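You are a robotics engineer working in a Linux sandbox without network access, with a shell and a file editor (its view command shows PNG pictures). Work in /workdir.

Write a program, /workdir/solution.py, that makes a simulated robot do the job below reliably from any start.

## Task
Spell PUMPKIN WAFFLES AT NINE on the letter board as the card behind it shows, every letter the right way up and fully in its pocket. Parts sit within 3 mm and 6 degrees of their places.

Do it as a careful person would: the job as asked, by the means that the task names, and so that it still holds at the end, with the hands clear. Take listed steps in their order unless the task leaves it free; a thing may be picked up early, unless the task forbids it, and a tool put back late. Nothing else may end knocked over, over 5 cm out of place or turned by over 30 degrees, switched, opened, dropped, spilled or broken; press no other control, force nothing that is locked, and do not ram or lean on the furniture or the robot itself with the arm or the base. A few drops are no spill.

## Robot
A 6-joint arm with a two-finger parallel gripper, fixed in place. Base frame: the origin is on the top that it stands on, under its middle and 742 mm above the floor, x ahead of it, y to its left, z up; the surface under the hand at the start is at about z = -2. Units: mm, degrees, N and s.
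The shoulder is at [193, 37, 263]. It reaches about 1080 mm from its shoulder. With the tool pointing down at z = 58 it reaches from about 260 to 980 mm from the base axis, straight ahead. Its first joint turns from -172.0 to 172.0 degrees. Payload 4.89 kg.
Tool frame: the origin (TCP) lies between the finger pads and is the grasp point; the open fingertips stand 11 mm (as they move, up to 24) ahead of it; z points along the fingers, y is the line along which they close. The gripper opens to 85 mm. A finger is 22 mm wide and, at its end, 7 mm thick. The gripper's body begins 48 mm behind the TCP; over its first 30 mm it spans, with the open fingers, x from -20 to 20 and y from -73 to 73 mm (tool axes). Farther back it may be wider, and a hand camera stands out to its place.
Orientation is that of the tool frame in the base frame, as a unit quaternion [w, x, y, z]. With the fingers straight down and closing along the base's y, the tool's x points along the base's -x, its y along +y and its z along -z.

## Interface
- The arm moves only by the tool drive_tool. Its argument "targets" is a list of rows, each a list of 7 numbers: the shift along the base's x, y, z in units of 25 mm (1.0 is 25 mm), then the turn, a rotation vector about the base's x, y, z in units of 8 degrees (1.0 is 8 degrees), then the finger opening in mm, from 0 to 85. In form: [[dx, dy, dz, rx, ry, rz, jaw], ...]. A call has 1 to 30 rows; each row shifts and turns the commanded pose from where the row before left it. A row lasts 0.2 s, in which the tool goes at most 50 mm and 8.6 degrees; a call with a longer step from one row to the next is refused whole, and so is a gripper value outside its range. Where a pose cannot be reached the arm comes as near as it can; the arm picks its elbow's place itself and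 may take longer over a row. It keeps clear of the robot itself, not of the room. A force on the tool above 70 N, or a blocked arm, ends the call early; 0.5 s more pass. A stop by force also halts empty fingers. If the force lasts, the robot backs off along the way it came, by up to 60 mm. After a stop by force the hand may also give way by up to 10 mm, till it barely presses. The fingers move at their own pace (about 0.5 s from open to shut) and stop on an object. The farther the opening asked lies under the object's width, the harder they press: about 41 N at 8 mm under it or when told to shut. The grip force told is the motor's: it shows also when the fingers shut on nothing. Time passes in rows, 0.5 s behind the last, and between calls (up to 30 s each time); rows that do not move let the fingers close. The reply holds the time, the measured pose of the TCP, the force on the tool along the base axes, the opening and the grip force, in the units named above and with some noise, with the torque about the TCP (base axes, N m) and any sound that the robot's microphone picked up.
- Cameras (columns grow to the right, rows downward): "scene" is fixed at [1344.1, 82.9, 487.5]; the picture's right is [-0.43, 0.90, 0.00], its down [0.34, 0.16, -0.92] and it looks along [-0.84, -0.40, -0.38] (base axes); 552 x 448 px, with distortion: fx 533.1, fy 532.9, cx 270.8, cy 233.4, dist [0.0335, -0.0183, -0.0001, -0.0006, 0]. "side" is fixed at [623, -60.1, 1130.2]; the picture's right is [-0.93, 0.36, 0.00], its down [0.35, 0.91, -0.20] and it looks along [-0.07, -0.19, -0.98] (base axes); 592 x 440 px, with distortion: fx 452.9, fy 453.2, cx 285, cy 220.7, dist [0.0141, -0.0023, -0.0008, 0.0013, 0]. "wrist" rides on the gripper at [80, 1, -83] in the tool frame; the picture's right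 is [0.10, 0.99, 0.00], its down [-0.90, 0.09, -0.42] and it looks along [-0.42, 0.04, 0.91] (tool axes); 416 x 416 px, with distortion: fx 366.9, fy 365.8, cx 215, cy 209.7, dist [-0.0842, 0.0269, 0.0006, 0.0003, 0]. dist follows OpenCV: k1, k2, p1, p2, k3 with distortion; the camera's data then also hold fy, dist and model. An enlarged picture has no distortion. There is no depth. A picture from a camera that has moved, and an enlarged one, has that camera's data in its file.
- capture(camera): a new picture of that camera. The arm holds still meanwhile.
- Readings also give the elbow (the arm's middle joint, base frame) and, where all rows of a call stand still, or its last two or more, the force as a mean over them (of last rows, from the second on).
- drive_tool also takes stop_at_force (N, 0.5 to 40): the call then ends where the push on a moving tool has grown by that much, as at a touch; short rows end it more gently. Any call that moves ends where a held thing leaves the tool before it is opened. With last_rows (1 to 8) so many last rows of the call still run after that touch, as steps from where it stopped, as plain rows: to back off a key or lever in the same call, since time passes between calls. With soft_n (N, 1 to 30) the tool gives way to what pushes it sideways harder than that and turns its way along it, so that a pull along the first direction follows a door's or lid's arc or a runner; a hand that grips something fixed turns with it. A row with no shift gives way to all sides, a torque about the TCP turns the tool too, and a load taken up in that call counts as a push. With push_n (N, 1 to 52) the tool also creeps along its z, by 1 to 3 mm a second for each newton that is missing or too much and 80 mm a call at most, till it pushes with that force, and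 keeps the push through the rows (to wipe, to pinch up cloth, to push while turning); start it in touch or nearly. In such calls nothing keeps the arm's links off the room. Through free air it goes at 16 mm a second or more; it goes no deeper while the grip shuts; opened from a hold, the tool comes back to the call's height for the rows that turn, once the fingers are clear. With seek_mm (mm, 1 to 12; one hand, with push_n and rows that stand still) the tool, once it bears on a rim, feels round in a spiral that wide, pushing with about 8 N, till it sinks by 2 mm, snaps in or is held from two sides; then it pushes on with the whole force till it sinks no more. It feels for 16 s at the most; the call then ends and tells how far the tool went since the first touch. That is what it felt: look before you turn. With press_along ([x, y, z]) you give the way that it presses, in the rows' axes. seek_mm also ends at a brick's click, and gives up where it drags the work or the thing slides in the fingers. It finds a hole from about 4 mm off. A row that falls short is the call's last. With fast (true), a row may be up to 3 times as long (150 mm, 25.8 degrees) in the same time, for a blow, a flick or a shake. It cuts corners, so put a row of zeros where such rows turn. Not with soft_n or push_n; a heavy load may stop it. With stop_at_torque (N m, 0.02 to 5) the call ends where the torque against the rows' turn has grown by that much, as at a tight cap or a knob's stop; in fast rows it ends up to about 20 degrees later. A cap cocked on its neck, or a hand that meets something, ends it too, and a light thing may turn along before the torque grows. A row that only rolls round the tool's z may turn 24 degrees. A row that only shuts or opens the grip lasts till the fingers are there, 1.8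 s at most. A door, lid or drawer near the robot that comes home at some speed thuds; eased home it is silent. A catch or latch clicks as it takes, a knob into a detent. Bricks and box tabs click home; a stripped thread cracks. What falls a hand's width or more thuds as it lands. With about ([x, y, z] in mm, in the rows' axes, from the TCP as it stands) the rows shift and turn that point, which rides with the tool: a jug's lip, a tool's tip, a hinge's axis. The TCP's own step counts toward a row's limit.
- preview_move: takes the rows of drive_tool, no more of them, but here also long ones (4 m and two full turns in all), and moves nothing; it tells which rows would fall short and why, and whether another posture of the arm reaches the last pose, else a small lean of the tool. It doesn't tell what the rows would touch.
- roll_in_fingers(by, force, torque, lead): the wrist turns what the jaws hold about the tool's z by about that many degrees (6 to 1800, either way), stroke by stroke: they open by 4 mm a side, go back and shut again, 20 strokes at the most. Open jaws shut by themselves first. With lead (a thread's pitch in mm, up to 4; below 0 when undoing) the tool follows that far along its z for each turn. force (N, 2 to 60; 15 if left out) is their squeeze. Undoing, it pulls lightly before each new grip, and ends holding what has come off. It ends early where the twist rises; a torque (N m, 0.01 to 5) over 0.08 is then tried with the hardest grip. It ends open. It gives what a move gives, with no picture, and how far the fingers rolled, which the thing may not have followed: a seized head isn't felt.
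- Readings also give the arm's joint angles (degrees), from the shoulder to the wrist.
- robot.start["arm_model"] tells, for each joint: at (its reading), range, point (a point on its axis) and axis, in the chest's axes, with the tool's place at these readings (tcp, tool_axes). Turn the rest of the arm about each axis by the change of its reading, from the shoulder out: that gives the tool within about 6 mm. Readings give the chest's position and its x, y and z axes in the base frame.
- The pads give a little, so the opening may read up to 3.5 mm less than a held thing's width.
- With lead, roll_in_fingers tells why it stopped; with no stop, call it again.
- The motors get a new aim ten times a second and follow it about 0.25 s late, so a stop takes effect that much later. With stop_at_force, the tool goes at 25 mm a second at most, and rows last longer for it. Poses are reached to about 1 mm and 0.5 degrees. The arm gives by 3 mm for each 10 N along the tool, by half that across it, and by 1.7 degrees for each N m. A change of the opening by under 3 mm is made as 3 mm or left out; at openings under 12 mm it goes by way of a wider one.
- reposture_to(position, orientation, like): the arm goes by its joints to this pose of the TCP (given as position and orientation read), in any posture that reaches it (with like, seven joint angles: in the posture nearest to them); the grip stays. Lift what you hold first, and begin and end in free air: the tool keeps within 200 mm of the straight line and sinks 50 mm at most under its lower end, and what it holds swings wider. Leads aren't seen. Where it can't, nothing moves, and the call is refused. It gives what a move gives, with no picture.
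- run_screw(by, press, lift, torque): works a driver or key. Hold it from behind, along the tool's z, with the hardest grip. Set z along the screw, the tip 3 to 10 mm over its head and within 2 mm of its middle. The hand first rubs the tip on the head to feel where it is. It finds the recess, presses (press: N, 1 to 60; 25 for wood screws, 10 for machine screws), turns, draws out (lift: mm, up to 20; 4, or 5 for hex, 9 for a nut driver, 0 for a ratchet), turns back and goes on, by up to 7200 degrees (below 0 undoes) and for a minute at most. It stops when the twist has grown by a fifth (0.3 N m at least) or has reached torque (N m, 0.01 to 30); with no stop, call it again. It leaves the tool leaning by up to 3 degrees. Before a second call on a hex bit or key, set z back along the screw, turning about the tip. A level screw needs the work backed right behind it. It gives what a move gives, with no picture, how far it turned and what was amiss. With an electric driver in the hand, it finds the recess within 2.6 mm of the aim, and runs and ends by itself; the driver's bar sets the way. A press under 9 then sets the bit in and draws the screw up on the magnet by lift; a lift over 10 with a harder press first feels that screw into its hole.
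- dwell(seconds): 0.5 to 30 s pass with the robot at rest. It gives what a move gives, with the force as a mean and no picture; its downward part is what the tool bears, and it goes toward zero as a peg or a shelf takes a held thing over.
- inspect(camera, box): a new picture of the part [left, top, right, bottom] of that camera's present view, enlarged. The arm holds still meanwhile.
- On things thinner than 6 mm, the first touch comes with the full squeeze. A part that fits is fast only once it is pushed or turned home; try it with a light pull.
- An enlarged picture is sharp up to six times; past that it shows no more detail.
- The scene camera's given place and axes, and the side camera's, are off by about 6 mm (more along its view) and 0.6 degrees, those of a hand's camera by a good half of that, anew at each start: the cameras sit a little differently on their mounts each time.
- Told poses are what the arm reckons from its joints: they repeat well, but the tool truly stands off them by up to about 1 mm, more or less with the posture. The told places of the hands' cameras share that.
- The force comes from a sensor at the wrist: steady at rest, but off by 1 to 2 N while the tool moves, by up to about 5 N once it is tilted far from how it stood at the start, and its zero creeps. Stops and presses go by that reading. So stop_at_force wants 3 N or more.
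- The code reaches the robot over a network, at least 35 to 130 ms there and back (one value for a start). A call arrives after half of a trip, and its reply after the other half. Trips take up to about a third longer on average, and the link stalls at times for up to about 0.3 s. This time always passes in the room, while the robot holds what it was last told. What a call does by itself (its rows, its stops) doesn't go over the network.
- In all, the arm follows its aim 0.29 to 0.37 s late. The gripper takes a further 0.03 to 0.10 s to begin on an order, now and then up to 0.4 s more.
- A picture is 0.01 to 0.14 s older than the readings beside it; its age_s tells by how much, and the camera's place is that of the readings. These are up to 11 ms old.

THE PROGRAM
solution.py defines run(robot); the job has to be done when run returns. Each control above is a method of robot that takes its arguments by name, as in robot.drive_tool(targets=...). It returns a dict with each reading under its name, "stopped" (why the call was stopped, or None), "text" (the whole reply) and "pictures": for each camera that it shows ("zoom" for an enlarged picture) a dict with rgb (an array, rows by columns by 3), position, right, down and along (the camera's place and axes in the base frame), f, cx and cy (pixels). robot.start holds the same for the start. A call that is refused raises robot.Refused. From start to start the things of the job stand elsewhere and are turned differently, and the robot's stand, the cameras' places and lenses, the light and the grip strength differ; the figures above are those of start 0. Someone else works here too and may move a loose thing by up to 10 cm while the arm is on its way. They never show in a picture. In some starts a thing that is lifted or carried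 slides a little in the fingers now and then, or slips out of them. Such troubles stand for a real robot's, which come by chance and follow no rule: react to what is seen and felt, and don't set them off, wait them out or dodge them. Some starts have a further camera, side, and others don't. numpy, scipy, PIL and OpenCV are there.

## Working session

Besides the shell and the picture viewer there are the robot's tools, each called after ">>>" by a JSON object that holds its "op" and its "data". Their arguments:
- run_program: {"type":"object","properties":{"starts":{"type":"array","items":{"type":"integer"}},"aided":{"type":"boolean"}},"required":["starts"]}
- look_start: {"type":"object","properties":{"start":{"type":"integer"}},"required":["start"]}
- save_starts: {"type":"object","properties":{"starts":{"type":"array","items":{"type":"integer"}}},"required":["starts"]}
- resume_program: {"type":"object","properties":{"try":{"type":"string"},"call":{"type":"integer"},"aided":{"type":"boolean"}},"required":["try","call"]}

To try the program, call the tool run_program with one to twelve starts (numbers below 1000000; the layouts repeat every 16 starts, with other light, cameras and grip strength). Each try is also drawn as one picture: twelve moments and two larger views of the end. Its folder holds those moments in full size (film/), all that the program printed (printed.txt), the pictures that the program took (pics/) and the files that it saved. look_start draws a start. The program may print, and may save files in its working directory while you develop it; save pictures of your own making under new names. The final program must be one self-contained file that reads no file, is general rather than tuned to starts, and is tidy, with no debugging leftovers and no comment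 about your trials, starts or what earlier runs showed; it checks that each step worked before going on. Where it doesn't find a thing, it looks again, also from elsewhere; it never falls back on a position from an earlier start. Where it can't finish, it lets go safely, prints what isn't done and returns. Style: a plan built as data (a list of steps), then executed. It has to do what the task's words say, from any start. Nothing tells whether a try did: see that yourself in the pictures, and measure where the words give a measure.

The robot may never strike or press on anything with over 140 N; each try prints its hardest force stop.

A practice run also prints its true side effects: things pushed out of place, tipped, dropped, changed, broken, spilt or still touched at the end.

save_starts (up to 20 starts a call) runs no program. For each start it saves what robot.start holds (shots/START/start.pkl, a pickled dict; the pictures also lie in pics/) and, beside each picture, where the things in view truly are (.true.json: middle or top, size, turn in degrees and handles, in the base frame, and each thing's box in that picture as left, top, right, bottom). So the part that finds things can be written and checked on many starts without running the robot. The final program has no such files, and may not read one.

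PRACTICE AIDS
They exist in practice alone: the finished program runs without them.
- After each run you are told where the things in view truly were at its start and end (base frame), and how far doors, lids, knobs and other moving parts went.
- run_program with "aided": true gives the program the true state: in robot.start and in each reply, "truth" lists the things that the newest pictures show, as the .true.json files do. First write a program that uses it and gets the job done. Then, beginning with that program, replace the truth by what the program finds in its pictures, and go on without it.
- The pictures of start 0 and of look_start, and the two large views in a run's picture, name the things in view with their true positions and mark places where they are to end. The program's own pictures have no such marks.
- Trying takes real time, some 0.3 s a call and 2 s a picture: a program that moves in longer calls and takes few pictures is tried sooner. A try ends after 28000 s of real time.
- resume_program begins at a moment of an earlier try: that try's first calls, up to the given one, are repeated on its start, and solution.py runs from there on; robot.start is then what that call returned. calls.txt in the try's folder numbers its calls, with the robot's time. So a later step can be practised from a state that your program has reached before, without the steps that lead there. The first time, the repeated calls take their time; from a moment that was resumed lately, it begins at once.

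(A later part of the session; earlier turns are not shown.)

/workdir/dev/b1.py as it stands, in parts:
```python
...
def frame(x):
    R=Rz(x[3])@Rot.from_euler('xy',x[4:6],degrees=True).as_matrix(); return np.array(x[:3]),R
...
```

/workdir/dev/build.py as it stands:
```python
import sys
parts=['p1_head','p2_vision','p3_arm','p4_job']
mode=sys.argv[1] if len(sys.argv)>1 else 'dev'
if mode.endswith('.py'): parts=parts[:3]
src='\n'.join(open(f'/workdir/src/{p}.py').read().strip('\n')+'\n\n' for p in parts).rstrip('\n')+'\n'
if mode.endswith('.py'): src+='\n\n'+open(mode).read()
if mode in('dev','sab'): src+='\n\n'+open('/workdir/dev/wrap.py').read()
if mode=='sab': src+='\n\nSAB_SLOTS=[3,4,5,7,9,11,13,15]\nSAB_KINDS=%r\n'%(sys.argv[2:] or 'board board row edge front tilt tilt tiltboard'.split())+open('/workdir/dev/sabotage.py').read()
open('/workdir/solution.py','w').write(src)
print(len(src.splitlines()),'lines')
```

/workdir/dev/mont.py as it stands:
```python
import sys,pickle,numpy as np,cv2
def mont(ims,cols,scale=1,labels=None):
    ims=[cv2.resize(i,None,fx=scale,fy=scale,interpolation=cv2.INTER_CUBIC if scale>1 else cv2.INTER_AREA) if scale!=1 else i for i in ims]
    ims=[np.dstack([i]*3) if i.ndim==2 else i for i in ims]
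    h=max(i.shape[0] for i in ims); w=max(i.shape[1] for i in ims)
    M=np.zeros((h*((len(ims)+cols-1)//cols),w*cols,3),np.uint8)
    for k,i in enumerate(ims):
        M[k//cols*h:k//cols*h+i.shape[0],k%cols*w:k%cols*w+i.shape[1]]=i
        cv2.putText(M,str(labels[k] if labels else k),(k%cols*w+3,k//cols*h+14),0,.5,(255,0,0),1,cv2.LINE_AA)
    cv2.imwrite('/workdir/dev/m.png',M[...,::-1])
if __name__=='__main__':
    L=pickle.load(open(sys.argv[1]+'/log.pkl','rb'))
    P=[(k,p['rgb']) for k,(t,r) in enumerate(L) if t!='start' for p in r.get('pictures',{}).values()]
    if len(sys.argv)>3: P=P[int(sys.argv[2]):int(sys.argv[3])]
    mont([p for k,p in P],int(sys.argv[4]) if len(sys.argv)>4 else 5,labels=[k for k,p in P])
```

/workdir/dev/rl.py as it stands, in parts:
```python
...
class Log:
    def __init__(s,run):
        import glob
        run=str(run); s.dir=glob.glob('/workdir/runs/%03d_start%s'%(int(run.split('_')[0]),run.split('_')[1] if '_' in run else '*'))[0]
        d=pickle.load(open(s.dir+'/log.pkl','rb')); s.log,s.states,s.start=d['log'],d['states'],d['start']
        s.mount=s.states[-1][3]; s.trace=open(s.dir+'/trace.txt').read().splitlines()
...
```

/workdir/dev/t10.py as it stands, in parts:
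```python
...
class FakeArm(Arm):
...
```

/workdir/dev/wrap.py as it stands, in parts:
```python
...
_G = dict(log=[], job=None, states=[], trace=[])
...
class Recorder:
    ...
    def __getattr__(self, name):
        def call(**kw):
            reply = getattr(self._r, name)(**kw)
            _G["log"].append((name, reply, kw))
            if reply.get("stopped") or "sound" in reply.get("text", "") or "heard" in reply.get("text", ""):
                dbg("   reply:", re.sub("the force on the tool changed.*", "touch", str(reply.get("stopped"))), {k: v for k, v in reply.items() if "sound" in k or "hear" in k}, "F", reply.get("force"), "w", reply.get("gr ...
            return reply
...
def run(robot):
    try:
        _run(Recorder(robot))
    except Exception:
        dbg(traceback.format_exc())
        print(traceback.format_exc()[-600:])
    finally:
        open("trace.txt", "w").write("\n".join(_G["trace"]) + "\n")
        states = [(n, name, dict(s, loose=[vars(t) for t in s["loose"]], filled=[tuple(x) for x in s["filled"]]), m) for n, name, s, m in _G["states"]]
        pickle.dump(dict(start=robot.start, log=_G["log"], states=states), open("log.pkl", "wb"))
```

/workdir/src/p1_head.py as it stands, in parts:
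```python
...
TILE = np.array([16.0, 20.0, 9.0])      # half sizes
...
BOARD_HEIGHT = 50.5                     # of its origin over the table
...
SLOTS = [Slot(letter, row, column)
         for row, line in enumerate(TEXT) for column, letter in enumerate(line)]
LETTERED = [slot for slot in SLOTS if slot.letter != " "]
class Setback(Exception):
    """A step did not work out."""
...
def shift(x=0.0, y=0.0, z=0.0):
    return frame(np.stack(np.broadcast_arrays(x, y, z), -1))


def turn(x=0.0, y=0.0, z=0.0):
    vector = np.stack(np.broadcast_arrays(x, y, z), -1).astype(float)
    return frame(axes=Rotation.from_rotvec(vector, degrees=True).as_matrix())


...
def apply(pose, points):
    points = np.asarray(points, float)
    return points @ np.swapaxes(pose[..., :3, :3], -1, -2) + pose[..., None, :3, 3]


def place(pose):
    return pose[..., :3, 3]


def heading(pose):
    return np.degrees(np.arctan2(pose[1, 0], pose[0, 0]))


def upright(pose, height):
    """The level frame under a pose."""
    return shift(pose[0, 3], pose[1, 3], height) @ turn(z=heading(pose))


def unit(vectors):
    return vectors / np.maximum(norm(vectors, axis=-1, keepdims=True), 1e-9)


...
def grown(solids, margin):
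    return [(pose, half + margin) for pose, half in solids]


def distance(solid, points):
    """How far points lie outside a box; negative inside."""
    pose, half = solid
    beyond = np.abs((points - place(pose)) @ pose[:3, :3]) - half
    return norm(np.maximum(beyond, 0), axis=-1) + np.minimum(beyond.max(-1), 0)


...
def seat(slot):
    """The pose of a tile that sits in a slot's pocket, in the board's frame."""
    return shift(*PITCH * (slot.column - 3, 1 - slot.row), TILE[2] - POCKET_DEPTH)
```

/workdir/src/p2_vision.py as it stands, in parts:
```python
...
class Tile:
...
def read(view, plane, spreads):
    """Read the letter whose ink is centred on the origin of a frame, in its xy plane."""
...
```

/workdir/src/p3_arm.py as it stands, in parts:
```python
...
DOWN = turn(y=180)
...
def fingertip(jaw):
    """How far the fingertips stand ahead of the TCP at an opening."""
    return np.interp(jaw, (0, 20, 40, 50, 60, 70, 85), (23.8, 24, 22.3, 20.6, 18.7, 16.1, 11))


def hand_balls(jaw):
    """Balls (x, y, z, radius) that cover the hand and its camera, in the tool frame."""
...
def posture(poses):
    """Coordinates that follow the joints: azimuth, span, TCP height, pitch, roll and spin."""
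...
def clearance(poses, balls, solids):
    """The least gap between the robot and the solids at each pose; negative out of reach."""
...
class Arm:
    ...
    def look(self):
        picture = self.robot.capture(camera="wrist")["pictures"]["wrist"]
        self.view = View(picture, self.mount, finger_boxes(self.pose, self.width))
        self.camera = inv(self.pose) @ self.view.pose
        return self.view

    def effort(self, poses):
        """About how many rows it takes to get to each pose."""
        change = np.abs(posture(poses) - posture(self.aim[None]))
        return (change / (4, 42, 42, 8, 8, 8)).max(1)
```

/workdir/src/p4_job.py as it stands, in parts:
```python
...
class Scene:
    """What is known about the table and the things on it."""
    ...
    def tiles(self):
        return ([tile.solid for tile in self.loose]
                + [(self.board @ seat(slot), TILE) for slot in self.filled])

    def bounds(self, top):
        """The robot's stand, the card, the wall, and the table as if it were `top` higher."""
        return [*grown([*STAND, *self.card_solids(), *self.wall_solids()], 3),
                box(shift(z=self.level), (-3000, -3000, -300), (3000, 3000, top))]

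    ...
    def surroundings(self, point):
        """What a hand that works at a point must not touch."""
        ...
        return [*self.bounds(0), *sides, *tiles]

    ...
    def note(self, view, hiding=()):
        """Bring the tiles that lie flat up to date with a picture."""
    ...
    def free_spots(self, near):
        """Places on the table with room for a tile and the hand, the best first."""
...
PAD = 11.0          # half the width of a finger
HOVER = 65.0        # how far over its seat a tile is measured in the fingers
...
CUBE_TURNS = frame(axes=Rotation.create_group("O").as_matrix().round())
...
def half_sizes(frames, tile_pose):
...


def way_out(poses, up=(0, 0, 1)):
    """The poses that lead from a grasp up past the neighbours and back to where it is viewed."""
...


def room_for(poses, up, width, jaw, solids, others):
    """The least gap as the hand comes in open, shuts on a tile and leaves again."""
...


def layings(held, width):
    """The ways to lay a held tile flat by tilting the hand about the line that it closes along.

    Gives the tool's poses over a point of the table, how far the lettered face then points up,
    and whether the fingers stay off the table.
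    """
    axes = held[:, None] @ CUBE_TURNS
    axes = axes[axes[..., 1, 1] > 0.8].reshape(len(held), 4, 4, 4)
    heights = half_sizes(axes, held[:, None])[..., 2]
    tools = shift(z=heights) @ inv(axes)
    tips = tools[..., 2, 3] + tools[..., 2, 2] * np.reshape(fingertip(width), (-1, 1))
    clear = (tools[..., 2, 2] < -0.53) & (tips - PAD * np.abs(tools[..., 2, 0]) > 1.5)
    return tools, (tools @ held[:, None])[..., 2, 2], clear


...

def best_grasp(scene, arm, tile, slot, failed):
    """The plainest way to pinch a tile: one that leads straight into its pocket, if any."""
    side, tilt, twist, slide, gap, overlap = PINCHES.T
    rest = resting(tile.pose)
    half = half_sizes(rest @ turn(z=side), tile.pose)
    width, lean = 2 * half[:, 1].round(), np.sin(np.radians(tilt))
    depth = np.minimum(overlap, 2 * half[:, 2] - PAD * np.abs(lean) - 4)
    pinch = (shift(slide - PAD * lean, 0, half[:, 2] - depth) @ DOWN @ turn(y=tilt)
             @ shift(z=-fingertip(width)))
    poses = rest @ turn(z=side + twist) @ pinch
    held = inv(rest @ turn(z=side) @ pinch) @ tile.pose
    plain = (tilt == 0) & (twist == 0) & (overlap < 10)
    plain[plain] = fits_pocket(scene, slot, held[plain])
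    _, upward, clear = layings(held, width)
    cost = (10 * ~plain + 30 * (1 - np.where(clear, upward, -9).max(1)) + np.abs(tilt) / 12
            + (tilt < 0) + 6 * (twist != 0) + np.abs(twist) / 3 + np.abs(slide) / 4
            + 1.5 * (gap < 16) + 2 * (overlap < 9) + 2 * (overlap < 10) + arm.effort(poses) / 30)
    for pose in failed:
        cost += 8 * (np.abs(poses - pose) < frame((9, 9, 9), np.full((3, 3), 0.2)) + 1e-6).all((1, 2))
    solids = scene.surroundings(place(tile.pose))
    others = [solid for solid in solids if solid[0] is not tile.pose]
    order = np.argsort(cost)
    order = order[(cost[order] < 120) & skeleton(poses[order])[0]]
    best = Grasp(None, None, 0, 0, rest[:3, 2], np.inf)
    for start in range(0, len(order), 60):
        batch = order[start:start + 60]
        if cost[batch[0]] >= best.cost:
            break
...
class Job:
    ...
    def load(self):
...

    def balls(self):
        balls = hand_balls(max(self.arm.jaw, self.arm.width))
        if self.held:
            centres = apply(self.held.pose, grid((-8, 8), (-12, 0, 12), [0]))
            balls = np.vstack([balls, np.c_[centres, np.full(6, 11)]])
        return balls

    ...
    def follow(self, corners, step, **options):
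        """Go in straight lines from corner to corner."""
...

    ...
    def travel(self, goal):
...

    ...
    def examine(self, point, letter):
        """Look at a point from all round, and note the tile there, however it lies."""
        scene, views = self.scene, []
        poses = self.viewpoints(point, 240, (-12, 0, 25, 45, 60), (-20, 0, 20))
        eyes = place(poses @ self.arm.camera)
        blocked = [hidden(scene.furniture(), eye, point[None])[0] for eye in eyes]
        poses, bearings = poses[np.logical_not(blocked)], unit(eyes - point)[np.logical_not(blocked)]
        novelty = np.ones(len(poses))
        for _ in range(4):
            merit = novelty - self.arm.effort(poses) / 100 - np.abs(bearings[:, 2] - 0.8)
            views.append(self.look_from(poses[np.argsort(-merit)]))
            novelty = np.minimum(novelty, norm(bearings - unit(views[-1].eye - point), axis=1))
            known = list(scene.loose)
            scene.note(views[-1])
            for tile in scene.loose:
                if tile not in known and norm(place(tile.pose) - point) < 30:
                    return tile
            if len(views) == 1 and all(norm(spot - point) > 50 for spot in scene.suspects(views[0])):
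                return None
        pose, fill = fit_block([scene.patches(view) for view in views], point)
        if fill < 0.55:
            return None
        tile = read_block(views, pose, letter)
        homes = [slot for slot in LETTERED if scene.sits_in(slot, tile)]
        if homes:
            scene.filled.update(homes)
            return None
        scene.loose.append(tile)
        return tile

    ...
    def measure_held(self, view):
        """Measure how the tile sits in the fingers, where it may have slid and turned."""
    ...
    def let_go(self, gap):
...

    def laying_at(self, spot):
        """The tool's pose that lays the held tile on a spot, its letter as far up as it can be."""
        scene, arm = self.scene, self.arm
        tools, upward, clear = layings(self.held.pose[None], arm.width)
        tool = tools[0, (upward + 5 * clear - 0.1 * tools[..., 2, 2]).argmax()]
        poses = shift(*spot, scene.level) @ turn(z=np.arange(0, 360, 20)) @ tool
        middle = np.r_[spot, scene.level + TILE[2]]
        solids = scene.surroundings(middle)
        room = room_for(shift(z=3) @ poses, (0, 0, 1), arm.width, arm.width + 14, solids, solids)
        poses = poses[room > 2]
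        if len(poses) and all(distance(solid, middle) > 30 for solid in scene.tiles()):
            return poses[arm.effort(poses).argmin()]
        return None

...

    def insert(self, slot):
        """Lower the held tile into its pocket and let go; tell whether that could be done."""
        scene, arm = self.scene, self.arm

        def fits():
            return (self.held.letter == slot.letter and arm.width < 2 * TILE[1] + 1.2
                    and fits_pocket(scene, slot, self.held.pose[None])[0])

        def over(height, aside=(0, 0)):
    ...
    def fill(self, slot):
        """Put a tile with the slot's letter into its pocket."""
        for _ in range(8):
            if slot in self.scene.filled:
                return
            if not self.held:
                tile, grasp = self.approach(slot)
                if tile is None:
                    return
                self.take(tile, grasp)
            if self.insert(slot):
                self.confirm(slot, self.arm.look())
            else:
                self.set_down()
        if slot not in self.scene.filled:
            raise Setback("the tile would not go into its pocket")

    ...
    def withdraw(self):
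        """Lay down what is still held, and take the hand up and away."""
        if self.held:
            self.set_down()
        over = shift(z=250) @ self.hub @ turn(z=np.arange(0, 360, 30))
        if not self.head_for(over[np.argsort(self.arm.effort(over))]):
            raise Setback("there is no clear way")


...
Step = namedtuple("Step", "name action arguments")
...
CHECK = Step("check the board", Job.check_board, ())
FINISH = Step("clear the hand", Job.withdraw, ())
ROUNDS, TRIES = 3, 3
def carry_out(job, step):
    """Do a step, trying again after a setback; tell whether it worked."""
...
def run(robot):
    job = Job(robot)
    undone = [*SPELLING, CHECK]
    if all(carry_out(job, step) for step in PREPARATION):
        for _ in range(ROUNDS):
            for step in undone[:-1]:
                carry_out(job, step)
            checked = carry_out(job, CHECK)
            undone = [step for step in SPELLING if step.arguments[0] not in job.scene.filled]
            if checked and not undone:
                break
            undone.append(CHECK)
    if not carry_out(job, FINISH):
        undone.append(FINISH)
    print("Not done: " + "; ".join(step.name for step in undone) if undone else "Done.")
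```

```bash
cd /workdir && ls shots | tr '\n' ' '; ls shots/10 shots/10/pics; python3 -c "
import json;d=json.load(open('shots/10/pics/000_scene.true.json'));
d=d if isinstance(d,list) else d[list(d)[0]] if len(d)==1 else d
print(str(d)[:900])"
```

```text
0 1 10 1000 1001 11 12 13 14 15 16 17 18 19 2 20 21 22 23 24 25 26 27 28 29 3 30 31 4 5 50003 6 7 777777 8 9 shots/10:
pics
start.pkl

shots/10/pics:
000_scene.json
000_scene.png
000_scene.true.json
000_side.json
000_side.png
000_side.true.json
000_wrist.json
000_wrist.png
000_wrist.true.json
{'time_s': 0.0, 'things': [{'name': 'letter p tile', 'centre': [213.0, 219.0, 5.0], 'size': [32.0, 40.0, 18.0], 'yaw': -49.0, 'tilt': 0, 'foot_top_z': [-4.0, 14.0], 'box': [246, 173, 261, 182]}, {'name': 'letter u tile', 'centre': [475.0, -427.0, 5.0], 'size': [32.0, 40.0, 18.0], 'yaw': 27.0, 'tilt': 0, 'foot_top_z': [-4.0, 14.0], 'box': [192, 289, 214, 310]}, {'name': 'letter m tile', 'centre': [827.0, -272.0, 5.0], 'size': [32.0, 40.0, 18.0], 'yaw': 146.0, 'tilt': 0, 'foot_top_z': [-4.0, 14.0], 'box': [411, 294, 443, 317]}, {'name': 'letter p tile', 'centre': [523.0, 276.0, 5.0], 'size': [32.0, 40.0, 18.0], 'yaw': -76.0, 'tilt': 0, 'foot_top_z': [-4.0, 14.0], 'box': [350, 182, 366, 192]}, {'name': 'letter k tile', 'centre': [827.0, -508.0, 5.0], 'size': [32.0, 40.0, 18.0], 'yaw': 142.0, 'tilt': 0, 'foot_top_z': [-4.0, 14.0], 'box': [370, 374, 409, 409]}, {'name': 'letter i tile', 'cent
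```

```bash
cd /workdir/dev && cat > t21.py <<'E'
from rl import *
d=pickle.load(open('layouts.pkl','rb'))
for k,(board,card,*rest) in d.items():
    sc=Scene(); sc.board,sc.card,sc.level=board,card,board[2,3]-BOARD_HEIGHT; sc.wall=upright(card,sc.level)@shift(y=94)
    out=[]
    for s in LETTERED:
        g=[]
        for side in (0,180):
            tool=turn(z=side)@shift(0,0,-0.5)@DOWN@shift(z=-fingertip(40))
            P=np.array([board@seat(s)@shift(z=l)@tool for l in (4,HOVER)])
            g.append((clearance(P,hand_balls(48),sc.bounds(0)).min(),posture(P)[0,5],posture(P)[:,1].min()))
        out.append((max(x[0] for x in g),s,np.array(g).round().tolist()))
    out.sort(key=lambda x:x[0]); print(k,place(board).round(),round(heading(board)),[(o[1][1:],o[2]) for o in out[:2]], 'oneway',sum(min(x[0] for x in o[2])<3 for o in out))
E
python3 t21.py; awk '/STEP put A in row 3, pocket 1/{f++} f==1' ../runs/014_start10/trace.txt | head -12 | cut -c1-150
```

```text
0 [ 496. -364.   46.] 170 [((2, 0), [[37.0, -152.0, 609.0], [37.0, 28.0, 609.0]]), ((2, 1), [[37.0, -150.0, 571.0], [37.0, 30.0, 571.0]])] oneway 0
1 [ 553. -106.   46.] -46 [((2, 0), [[37.0, -5.0, 310.0], [-1000.0, 175.0, 310.0]]), ((2, 1), [[37.0, -5.0, 347.0], [-1000.0, 175.0, 347.0]])] oneway 7
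2 [ 545. -121.   46.] -39 [((2, 0), [[37.0, 8.0, 320.0], [-1000.0, -172.0, 320.0]]), ((2, 1), [[37.0, 7.0, 360.0], [-1000.0, -173.0, 360.0]])] oneway 16
3 [ 600. -276.   46.] -173 [((2, 0), [[37.0, -148.0, 636.0], [37.0, 32.0, 636.0]]), ((2, 1), [[37.0, -146.0, 599.0], [37.0, 34.0, 599.0]])] oneway 0
4 [ 399. -425.   46.] -77 [((2, 0), [[37.0, 4.0, 366.0], [-1000.0, -176.0, 366.0]]), ((2, 1), [[37.0, 3.0, 405.0], [-1000.0, -177.0, 405.0]])] oneway 13
5 [ 520. -125.   46.] -37 [((2, 0), [[37.0, 14.0, 303.0], [37.0, -166.0, 303.0]]), ((2, 1), [[37.0, 13.0, 344.0], [37.0, -167.0, 344.0]])] oneway 16
6 [ 627. -121.   46.] 9 [((2, 0), [[37.0, 52.0, 522.0], [37.0, -128.0, 522.0]]), ((2, 1), [[37.0, 49.0, 553.0], [37.0, -131.0, 553.0]])] oneway 0
7 [ 554. -201.   46.] -41 [((2, 0), [[37.0, 13.0, 369.0], [37.0, -167.0, 369.0]]), ((2, 1), [[37.0, 12.0, 409.0], [37.0, -168.0, 409.0]])] oneway 16
8 [ 578. -213.   46.] -30 [((2, 0), [[37.0, 24.0, 423.0], [37.0, -156.0, 423.0]]), ((2, 1), [[37.0, 22.0, 463.0], [37.0, -158.0, 463.0]])] oneway 7
9 [ 517. -276.   46.] -47 [((2, 0), [[37.0, 17.0, 377.0], [37.0, -163.0, 377.0]]), ((2, 1), [[37.0, 15.0, 417.0], [37.0, -165.0, 417.0]])] oneway 14
10 [504. -51.  46.] -47 [((2, 0), [[-1000.0, -8.0, 240.0], [-1000.0, 172.0, 240.0]]), ((2, 1), [[19.0, -7.0, 276.0], [-1000.0, 173.0, 276.0]])] oneway 6
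11 [ 573. -208.   46.] -56 [((2, 0), [[37.0, -9.0, 364.0], [-1000.0, 171.0, 364.0]]), ((2, 1), [[37.0, -8.0, 400.0], [-1000.0, 172.0, 400.0]])] oneway 6
12 [ 549. -249.   46.] -83 [((2, 0), [[37.0, -40.0, 349.0], [37.0, 140.0, 349.0]]), ((2, 1), [[37.0, -36.0, 371.0], [37.0, 144.0, 371.0]])] oneway 0
13 [546. -72.  46.] -42 [((2, 0), [[37.0, -3.0, 298.0], [-1000.0, 177.0, 298.0]]), ((2, 1), [[37.0, -2.0, 336.0], [-1000.0, 178.0, 336.0]])] oneway 9
14 [ 541. -202.   46.] -44 [((2, 0), [[37.0, 11.0, 352.0], [37.0, -169.0, 352.0]]), ((2, 1), [[37.0, 10.0, 392.0], [37.0, -170.0, 392.0]])] oneway 18
15 [ 505. -144.   46.] -48 [((2, 0), [[22.0, 5.0, 277.0], [-1000.0, -175.0, 277.0]]), ((2, 1), [[37.0, 4.0, 317.0], [-1000.0, -176.0, 317.0]])] oneway 13
[848] == STEP put A in row 3, pocket 1 cpu 138
[848] best_grasp A at [ 818.67 -413.88    5.4 ] 97 cost 3.3 jaw 56.0 tilt 0
[850] note AEFINNORT
[850] best_grasp A at [ 819.01 -413.98    5.4 ] 97 cost 3.1 jaw 56.0 tilt 0
[854] take None
[854] insert False
[856] measure_held True slid [ 0.71 -0.14 -0.78 -0.01  0.1   0.02] at [ 3.36 -0.07 22.77]
[856] note EFINNORT
[858]    reply: stopped in row 10: touch {} F [1.2, 0.5, 2.1] w 40.0 t 1630.7
[860] set_down None
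[860] best_grasp A at [ 681.01 -392.28    5.4 ] 80 cost 3.1 jaw 56.0 tilt 0
[862] note AEFINNORT
```

```bash
cd /workdir && python3 -c "
import pickle,json
s=pickle.load(open('shots/10/start.pkl','rb')); m=s['arm_model']
print([(j['at'],j['range']) for j in m['joints']] if 'joints' in m else str(m)[:900])
for a in (10,26,1,17,1001,777777,15,31):
    d=json.load(open(f'shots/{a}/pics/000_scene.true.json'))['things']; print(a,[(t['name'],t.get('centre'),t['yaw']) for t in d if 'tile' not in t['name']][:2], d[0]['centre'])
"; sed -n '/STEP put A in row 3, pocket 1/,/STEP put T/p' runs/014_start10/trace.txt | tail -12 | cut -c1-150
```

```text
{'at': [-80.88, 8.31, 0.0, 107.37, 115.67, 90.01, -80.91], 'range': [[-170.0, 170.0], [-95.0, 112.0], [0.0, 0.0], [2.0, 164.0], [-66.0, 273.0], [-170.0, 170.0], [-175.0, 175.0]], 'point': [[60.0, 0.0, 0.0], [196.3, 21.9, 0.0], [196.3, 21.9, 0.0], [76.7, -59.5, 420.6], [132.7, -408.4, 250.7], [258.1, -388.2, 250.7], [273.9, -486.9, 150.7]], 'axis': [[0.0, 0.0, 1.0], [0.9873, 0.1586, 0.0], [0.0, 0.0, 0.0], [0.9873, 0.1586, 0.0], [-0.9873, -0.1586, 0.0], [-0.1586, 0.9873, 0.0002], [-0.0002, 0.0002, -1.0]], 'slides': [False, False, False, False, False, False, False], 'tcp': [273.9, -486.9, 8.7], 'tool_axes': [[-1.0, -0.0007, 0.0002], [-0.0007, 1.0, 0.0002], [-0.0002, 0.0002, -1.0]]}
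10 [] [213.0, 219.0, 5.0]
26 [] [213.0, 219.0, 5.0]
1 [] [784.0, -220.0, 2.0]
17 [] [784.0, -220.0, 2.0]
1001 [] [392.0, 172.0, 0.0]
777777 [] [784.0, -220.0, 2.0]
15 [] [366.0, 313.0, 0.0]
31 [] [366.0, 313.0, 0.0]
[1056] set_down None
[1056] best_grasp A at [378.24 188.78   5.4 ] -60 cost 3.1 jaw 56.0 tilt 0
[1058] note AEFINNORT
[1058] best_grasp A at [378.18 189.46   5.4 ] -60 cost 3.1 jaw 56.0 tilt 0
[1062] take None
[1064] measure_held True slid [ 0.21  0.69 -0.6  -0.08 -0.01  0.14] at [ 3.65  0.3  22.71]
[1064] track support 0.75 n 121 moved [-0.54  1.45  0.   -0.03]
[1066]    lowered [ 0.38  0.29 10.1 ]
[1067]    lowered [ 0.22 -0.3   0.73]
[1069] insert True
[1070] shows_seated True A 1.00 [-0.27 -0.41 -0.34 -0.35 -0.25 -0.14]
[1070] == STEP put T in row 3, pocket 2 cpu 145
```

```bash
cd /workdir && cp -r src src_v2 && python3 - <<'E'
p='src/p4_job.py'; s=open(p).read()
def rep(a,b):
    global s
    assert s.count(a)==1,(s.count(a),a)
    s=s.replace(a,b)
rep(s[s.index('def layings(held, width):'):s.index('def best_grasp')],'''def layings(held):
    """The ways to lay a held tile flat by tilting the hand about the line that it closes along.

    Gives the tool's poses over a point of the table, and their worth: how far the lettered face
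    then points up, or -9 if the hand would meet the table.
    """
    axes = held[:, None] @ CUBE_TURNS
    axes = np.take_along_axis(axes, np.argsort(-axes[..., 1, 1])[:, :4, None, None], 1)
    tools = shift(z=half_sizes(axes, held[:, None])[..., 2]) @ inv(axes)
    balls = hand_balls(2 * TILE[1])
    lowest = (apply(tools, balls[:, :3])[..., 2] - balls[:, 3]).min(-1)
    clear = (tools[..., 2, 2] < -0.53) & (lowest > 1)
    return tools, np.where(clear, (tools @ held[:, None])[..., 2, 2], -9)


def fits_pocket(scene, slot, held, slack=0):
    """Whether the hand can lower a tile, held in each of these ways, into its pocket."""
    seated = scene.board @ seat(slot)
    tools = inv(held)
    tips = tools[:, 2, 3] + tools[:, 2, 2] * fingertip(2 * TILE[1]) - PAD * np.abs(tools[:, 2, 0])
    able = (np.abs(tools[:, 1, 1]) > 0.996) & (tools[:, 2, 2] < -0.91) & (tips > slack / 3 - 4)
    for aside, lift in product({-slack, slack}, (4, HOVER)):
        able[able] &= clearance(seated @ shift(aside, 0, lift) @ tools[able], hand_balls(48),
                                scene.bounds(0)) > 0
    return able


''')
rep('''    plain = (tilt == 0) & (twist == 0) & (overlap < 10)
    plain[plain] = fits_pocket(scene, slot, held[plain])
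    _, upward, clear = layings(held, width)
    cost = (10 * ~plain + 30 * (1 - np.where(clear, upward, -9).max(1)) + np.abs(tilt) / 12
            + (tilt < 0) + 6 * (twist != 0) + np.abs(twist) / 3 + np.abs(slide) / 4
''','''    plain = (np.abs(tilt) <= 20) & (twist == 0) & (overlap < 10)
    plain[plain] = fits_pocket(scene, slot, held[plain], slack=6)
    cost = (10 * ~plain + 30 * (1 - layings(held)[1].max(1)) + 3 * (tilt != 0) + np.abs(tilt) / 12
            + (tilt < 0) + 6 * (twist != 0) + np.abs(twist) / 3 + np.abs(slide) / 4
''')
rep('''        cost += 8 * (np.abs(poses - pose) < frame((9, 9, 9), np.full((3, 3), 0.2)) + 1e-6).all((1, 2))
''','''        cost += 8 * (np.abs(poses - pose) < (0.2, 0.2, 0.2, 9)).all((1, 2))
''')
rep(s[s.index('    def laying_at(self, spot):'):s.index('    def insert(self, slot):')],'''    def laying(self, spots):
        """A spot, and the tool's pose that lays the held tile there with its letter most upward."""
        scene, arm = self.scene, self.arm
        (tools,), (worth,) = layings(self.held.pose[None])
        for tool, spot in product(tools[np.argsort(0.1 * tools[:, 2, 2] - worth)], spots):
            middle = np.r_[spot, scene.level + TILE[2]]
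            if all(distance(solid, middle) > 30 for solid in scene.tiles()):
                poses = shift(*spot, scene.level) @ turn(z=np.arange(0, 360, 20)) @ tool
                solids = scene.surroundings(middle)
                poses = poses[room_for(shift(z=4) @ poses, (0, 0, 1), arm.width, arm.width + 14,
                                       solids, solids) > 2]
                if len(poses):
                    return spot, poses[arm.effort(poses).argmin()]
        raise Setback("there is no free spot for the tile")

    def lower(self, goal):
        """Lower the held tile until it touches, at about this pose of the tool, and let go."""
        self.follow([shift(z=-8) @ goal], 3, stop_at_force=4)
        self.scene.loose.append(replace(self.held, pose=goal @ self.held.pose, grain=np.inf))
        self.let_go(14)
        self.follow(way_out(self.arm.aim), 14)

    def set_down(self):
        """Lay the held tile, if any, on a free spot, after a look at that spot."""
        scene, arm, viewed = self.scene, self.arm, []
        for _ in range(6):
            if not self.held:
                return
            spot, goal = self.laying([*viewed, *scene.free_spots(place(arm.pose))])
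            lifted, back = way_out(goal)
            if viewed and arm.effort(back[None])[0] < 1.5:
                self.follow([back, lifted], 12)
                self.lower(goal)
                return
            self.travel(back)
            view = arm.look()
            self.measure_held(view)
            scene.note(view, grown(self.load(), 3))
            viewed = [spot]
        raise Setback("there is no free spot for the tile")

''')
rep('''        if self.held:
            self.set_down()
        for side''','''        self.set_down()
        for side''')
rep('''        """Lay down what is still held, and take the hand up and away."""
        if self.held:
            self.set_down()
''','''        """Take the hand up and away; a tile that it still holds is lowered where it is."""
        if self.held:
            height = place(self.arm.pose @ self.held.pose)[2] - TILE[2] - self.scene.level
            self.lower(shift(z=-height) @ self.arm.pose)
''')
rep('''FINISH = Step("clear the hand", Job.withdraw, ())''','''FINISH = [Step("empty the hand", Job.set_down, ()), Step("clear the hand", Job.withdraw, ())]''')
rep('''    if not carry_out(job, FINISH):
        undone.append(FINISH)
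''','''    undone += [step for step in FINISH if not carry_out(job, step)]
''')
rep('''        poses, bearings = poses[np.logical_not(blocked)], unit(eyes - point)[np.logical_not(blocked)]
''','''        poses, bearings = poses[np.logical_not(blocked)], unit(eyes - point)[np.logical_not(blocked)]
        if not len(poses):
            return None
''')
open(p,'w').write(s)
p='dev/wrap.py'; s=open(p).read()
rep('''            reply = getattr(self._r, name)(**kw)
''','''            if len(_G["log"]) > 1100: raise RuntimeError("call cap")
            reply = getattr(self._r, name)(**kw)
''')
rep('''        pickle.dump(dict(start=robot.start, log=_G["log"], states=states), open("log.pkl", "wb"))''','''        data = pickle.dumps(dict(start=robot.start, log=_G["log"], states=states))
        for i in range(0, len(data), 30000000):
            open("log%02d.part" % (i // 30000000), "wb").write(data[i:i + 30000000])''')
open(p,'w').write(s)
p='dev/rl.py'; s=open(p).read()
rep("d=pickle.load(open(s.dir+'/log.pkl','rb'))","d=pickle.loads(b''.join(open(f,'rb').read() for f in sorted(glob.glob(s.dir+'/log*.p*'))))")
open(p,'w').write(s)
E
cd dev && cat t16.py; cat > t22.py <<'E'
from t10 import *
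L=Log('14_11'); sc=L.scene(120); arm=FakeArm(L.tool(142)[0]); arm.width=40
class J(Job):
    def __init__(s): s.scene,s.arm=sc,arm
j=J(); slot=SLOTS[3]
for name,R,h in (('down',turn(x=180),9),('x+',turn(x=90),20),('x-',turn(x=-90),20),('y+',turn(y=90),16),('y-',turn(y=-90),16)):
  for yaw in (0,70,140,250):
    t=Tile('P',shift(406,-53,sc.level+h)@turn(z=yaw)@R,1); out=[]
    for k in range(6):
        sc.loose.append(t); t0=time.time(); g=best_grasp(sc,arm,t,slot,[]); dt=time.time()-t0; sc.loose.remove(t)
        if g.pose is None: out.append('nograsp'); break
        arm.aim=arm.pose=g.pose; arm.width=g.width; j.held=Tile('P',g.held,1)
        if fits_pocket(sc,slot,g.held[None])[0]: out.append('IN'); break
        spot,goal=j.laying(sc.free_spots(place(g.pose))); t=Tile('P',goal@g.held,1)
        out.append((round(g.cost),round(np.degrees(np.arccos(-g.pose[2,2]-1e-9))),round(np.degrees(np.arccos(-goal[2,2]-1e-9))),round(t.pose[2,2])))
    print(name,yaw,out,round(dt,2))
E
python3 t22.py
```

```text
from t10 import *
for run in sys.argv[1:]:
    L=Log(run); n=[x[0] for x in L.states if x[1].startswith('put P')][0]; sc=L.scene(n); arm=FakeArm(L.tool(n)[0]); out=[]
    for t in sc.loose:
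        sl=[s for s in SLOTS if s.letter==t.letter]
        if not sl: continue
        g=best_grasp(sc,arm,t,sl[0],[])
        if g.cost>13: out.append('%s%s %.0f'%(t.letter,place(t.pose)[:2].round(),g.cost))
    print(run,len(sc.loose),out)
down 0 [(48, 40, 50, 0), (19, 40, 50, 1), 'IN'] 0.11
down 70 [(47, 48, 42, 0), (19, 48, 42, 1), 'IN'] 0.11
down 140 [(47, 48, 42, 0), (40, 0, 0, 0), (35, 48, 42, 1), 'IN'] 0.11
down 250 [(47, 48, 42, 0), (19, 48, 42, 1), 'IN'] 0.11
x+ 0 [(20, 40, 50, 1), 'IN'] 0.11
x+ 70 [(31, 48, 42, 1), 'IN'] 0.11
x+ 140 [(19, 48, 42, 1), 'IN'] 0.14
x+ 250 [(40, 0, 0, 0), (28, 48, 42, 1), 'IN'] 0.11
x- 0 [(19, 48, 42, 1), 'IN'] 0.12
x- 70 [(40, 0, 0, 0), (28, 48, 42, 1), 'IN'] 0.11
x- 140 [(20, 40, 50, 1), 'IN'] 0.11
x- 250 [(31, 48, 42, 1), 'IN'] 0.11
y+ 0 [(36, 48, 42, 1), 'IN'] 0.11
y+ 70 [(19, 48, 42, 1), 'IN'] 0.11
y+ 140 [(40, 0, 0, 0), (19, 48, 42, 1), 'IN'] 0.13
y+ 250 [(22, 40, 50, 1), 'IN'] 0.11
y- 0 [(40, 0, 0, 0), (40, 0, 0, 0), (40, 0, 0, 0), (40, 0, 0, 0), (40, 0, 0, 0), (40, 0, 0, 0)] 0.1
y- 70 [(22, 40, 50, 1), 'IN'] 0.11
y- 140 [(25, 48, 42, 1), 'IN'] 0.11
y- 250 [(19, 48, 42, 1), 'IN'] 0.11
```

```bash
cd /workdir && python3 - <<'E'
p='src/p4_job.py'; s=open(p).read()
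def rep(a,b):
    global s
    assert s.count(a)==1,(s.count(a),a)
    s=s.replace(a,b)
rep('''        scene, arm = self.scene, self.arm
        (tools,), (worth,) = layings(self.held.pose[None])
''','''        scene, arm, held = self.scene, self.arm, self.held
        slot = max(LETTERED, key=lambda slot: (slot.letter == held.letter, slot not in scene.filled))

        def trouble(pose):
            laid = replace(held, pose=pose @ held.pose)
            return best_grasp(scene, arm, laid, slot, []).cost + arm.effort(pose[None])[0] / 3

        (tools,), (worth,) = layings(held.pose[None])
''')
rep("return spot, poses[arm.effort(poses).argmin()]","return spot, min(poses, key=trouble)")
rep("turn(z=np.arange(0, 360, 20)) @ tool","turn(z=np.arange(0, 360, 30)) @ tool")
open(p,'w').write(s)
E
cd dev; python3 t22.py | tail -9; cd ..; python3 dev/build.py dev
```

```text
x- 250 [(31, 48, 42, 1), 'IN'] 0.12
y+ 0 [(36, 48, 42, 1), 'IN'] 0.11
y+ 70 [(19, 48, 42, 1), 'IN'] 0.11
y+ 140 [(40, 0, 0, 0), (19, 48, 42, 1), 'IN'] 0.12
y+ 250 [(22, 40, 50, 1), 'IN'] 0.12
y- 0 [(40, 0, 0, 0), (19, 48, 42, 1), 'IN'] 0.12
y- 70 [(22, 40, 50, 1), 'IN'] 0.15
y- 140 [(25, 48, 42, 1), 'IN'] 0.12
y- 250 [(19, 48, 42, 1), 'IN'] 0.12
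1806 lines
```

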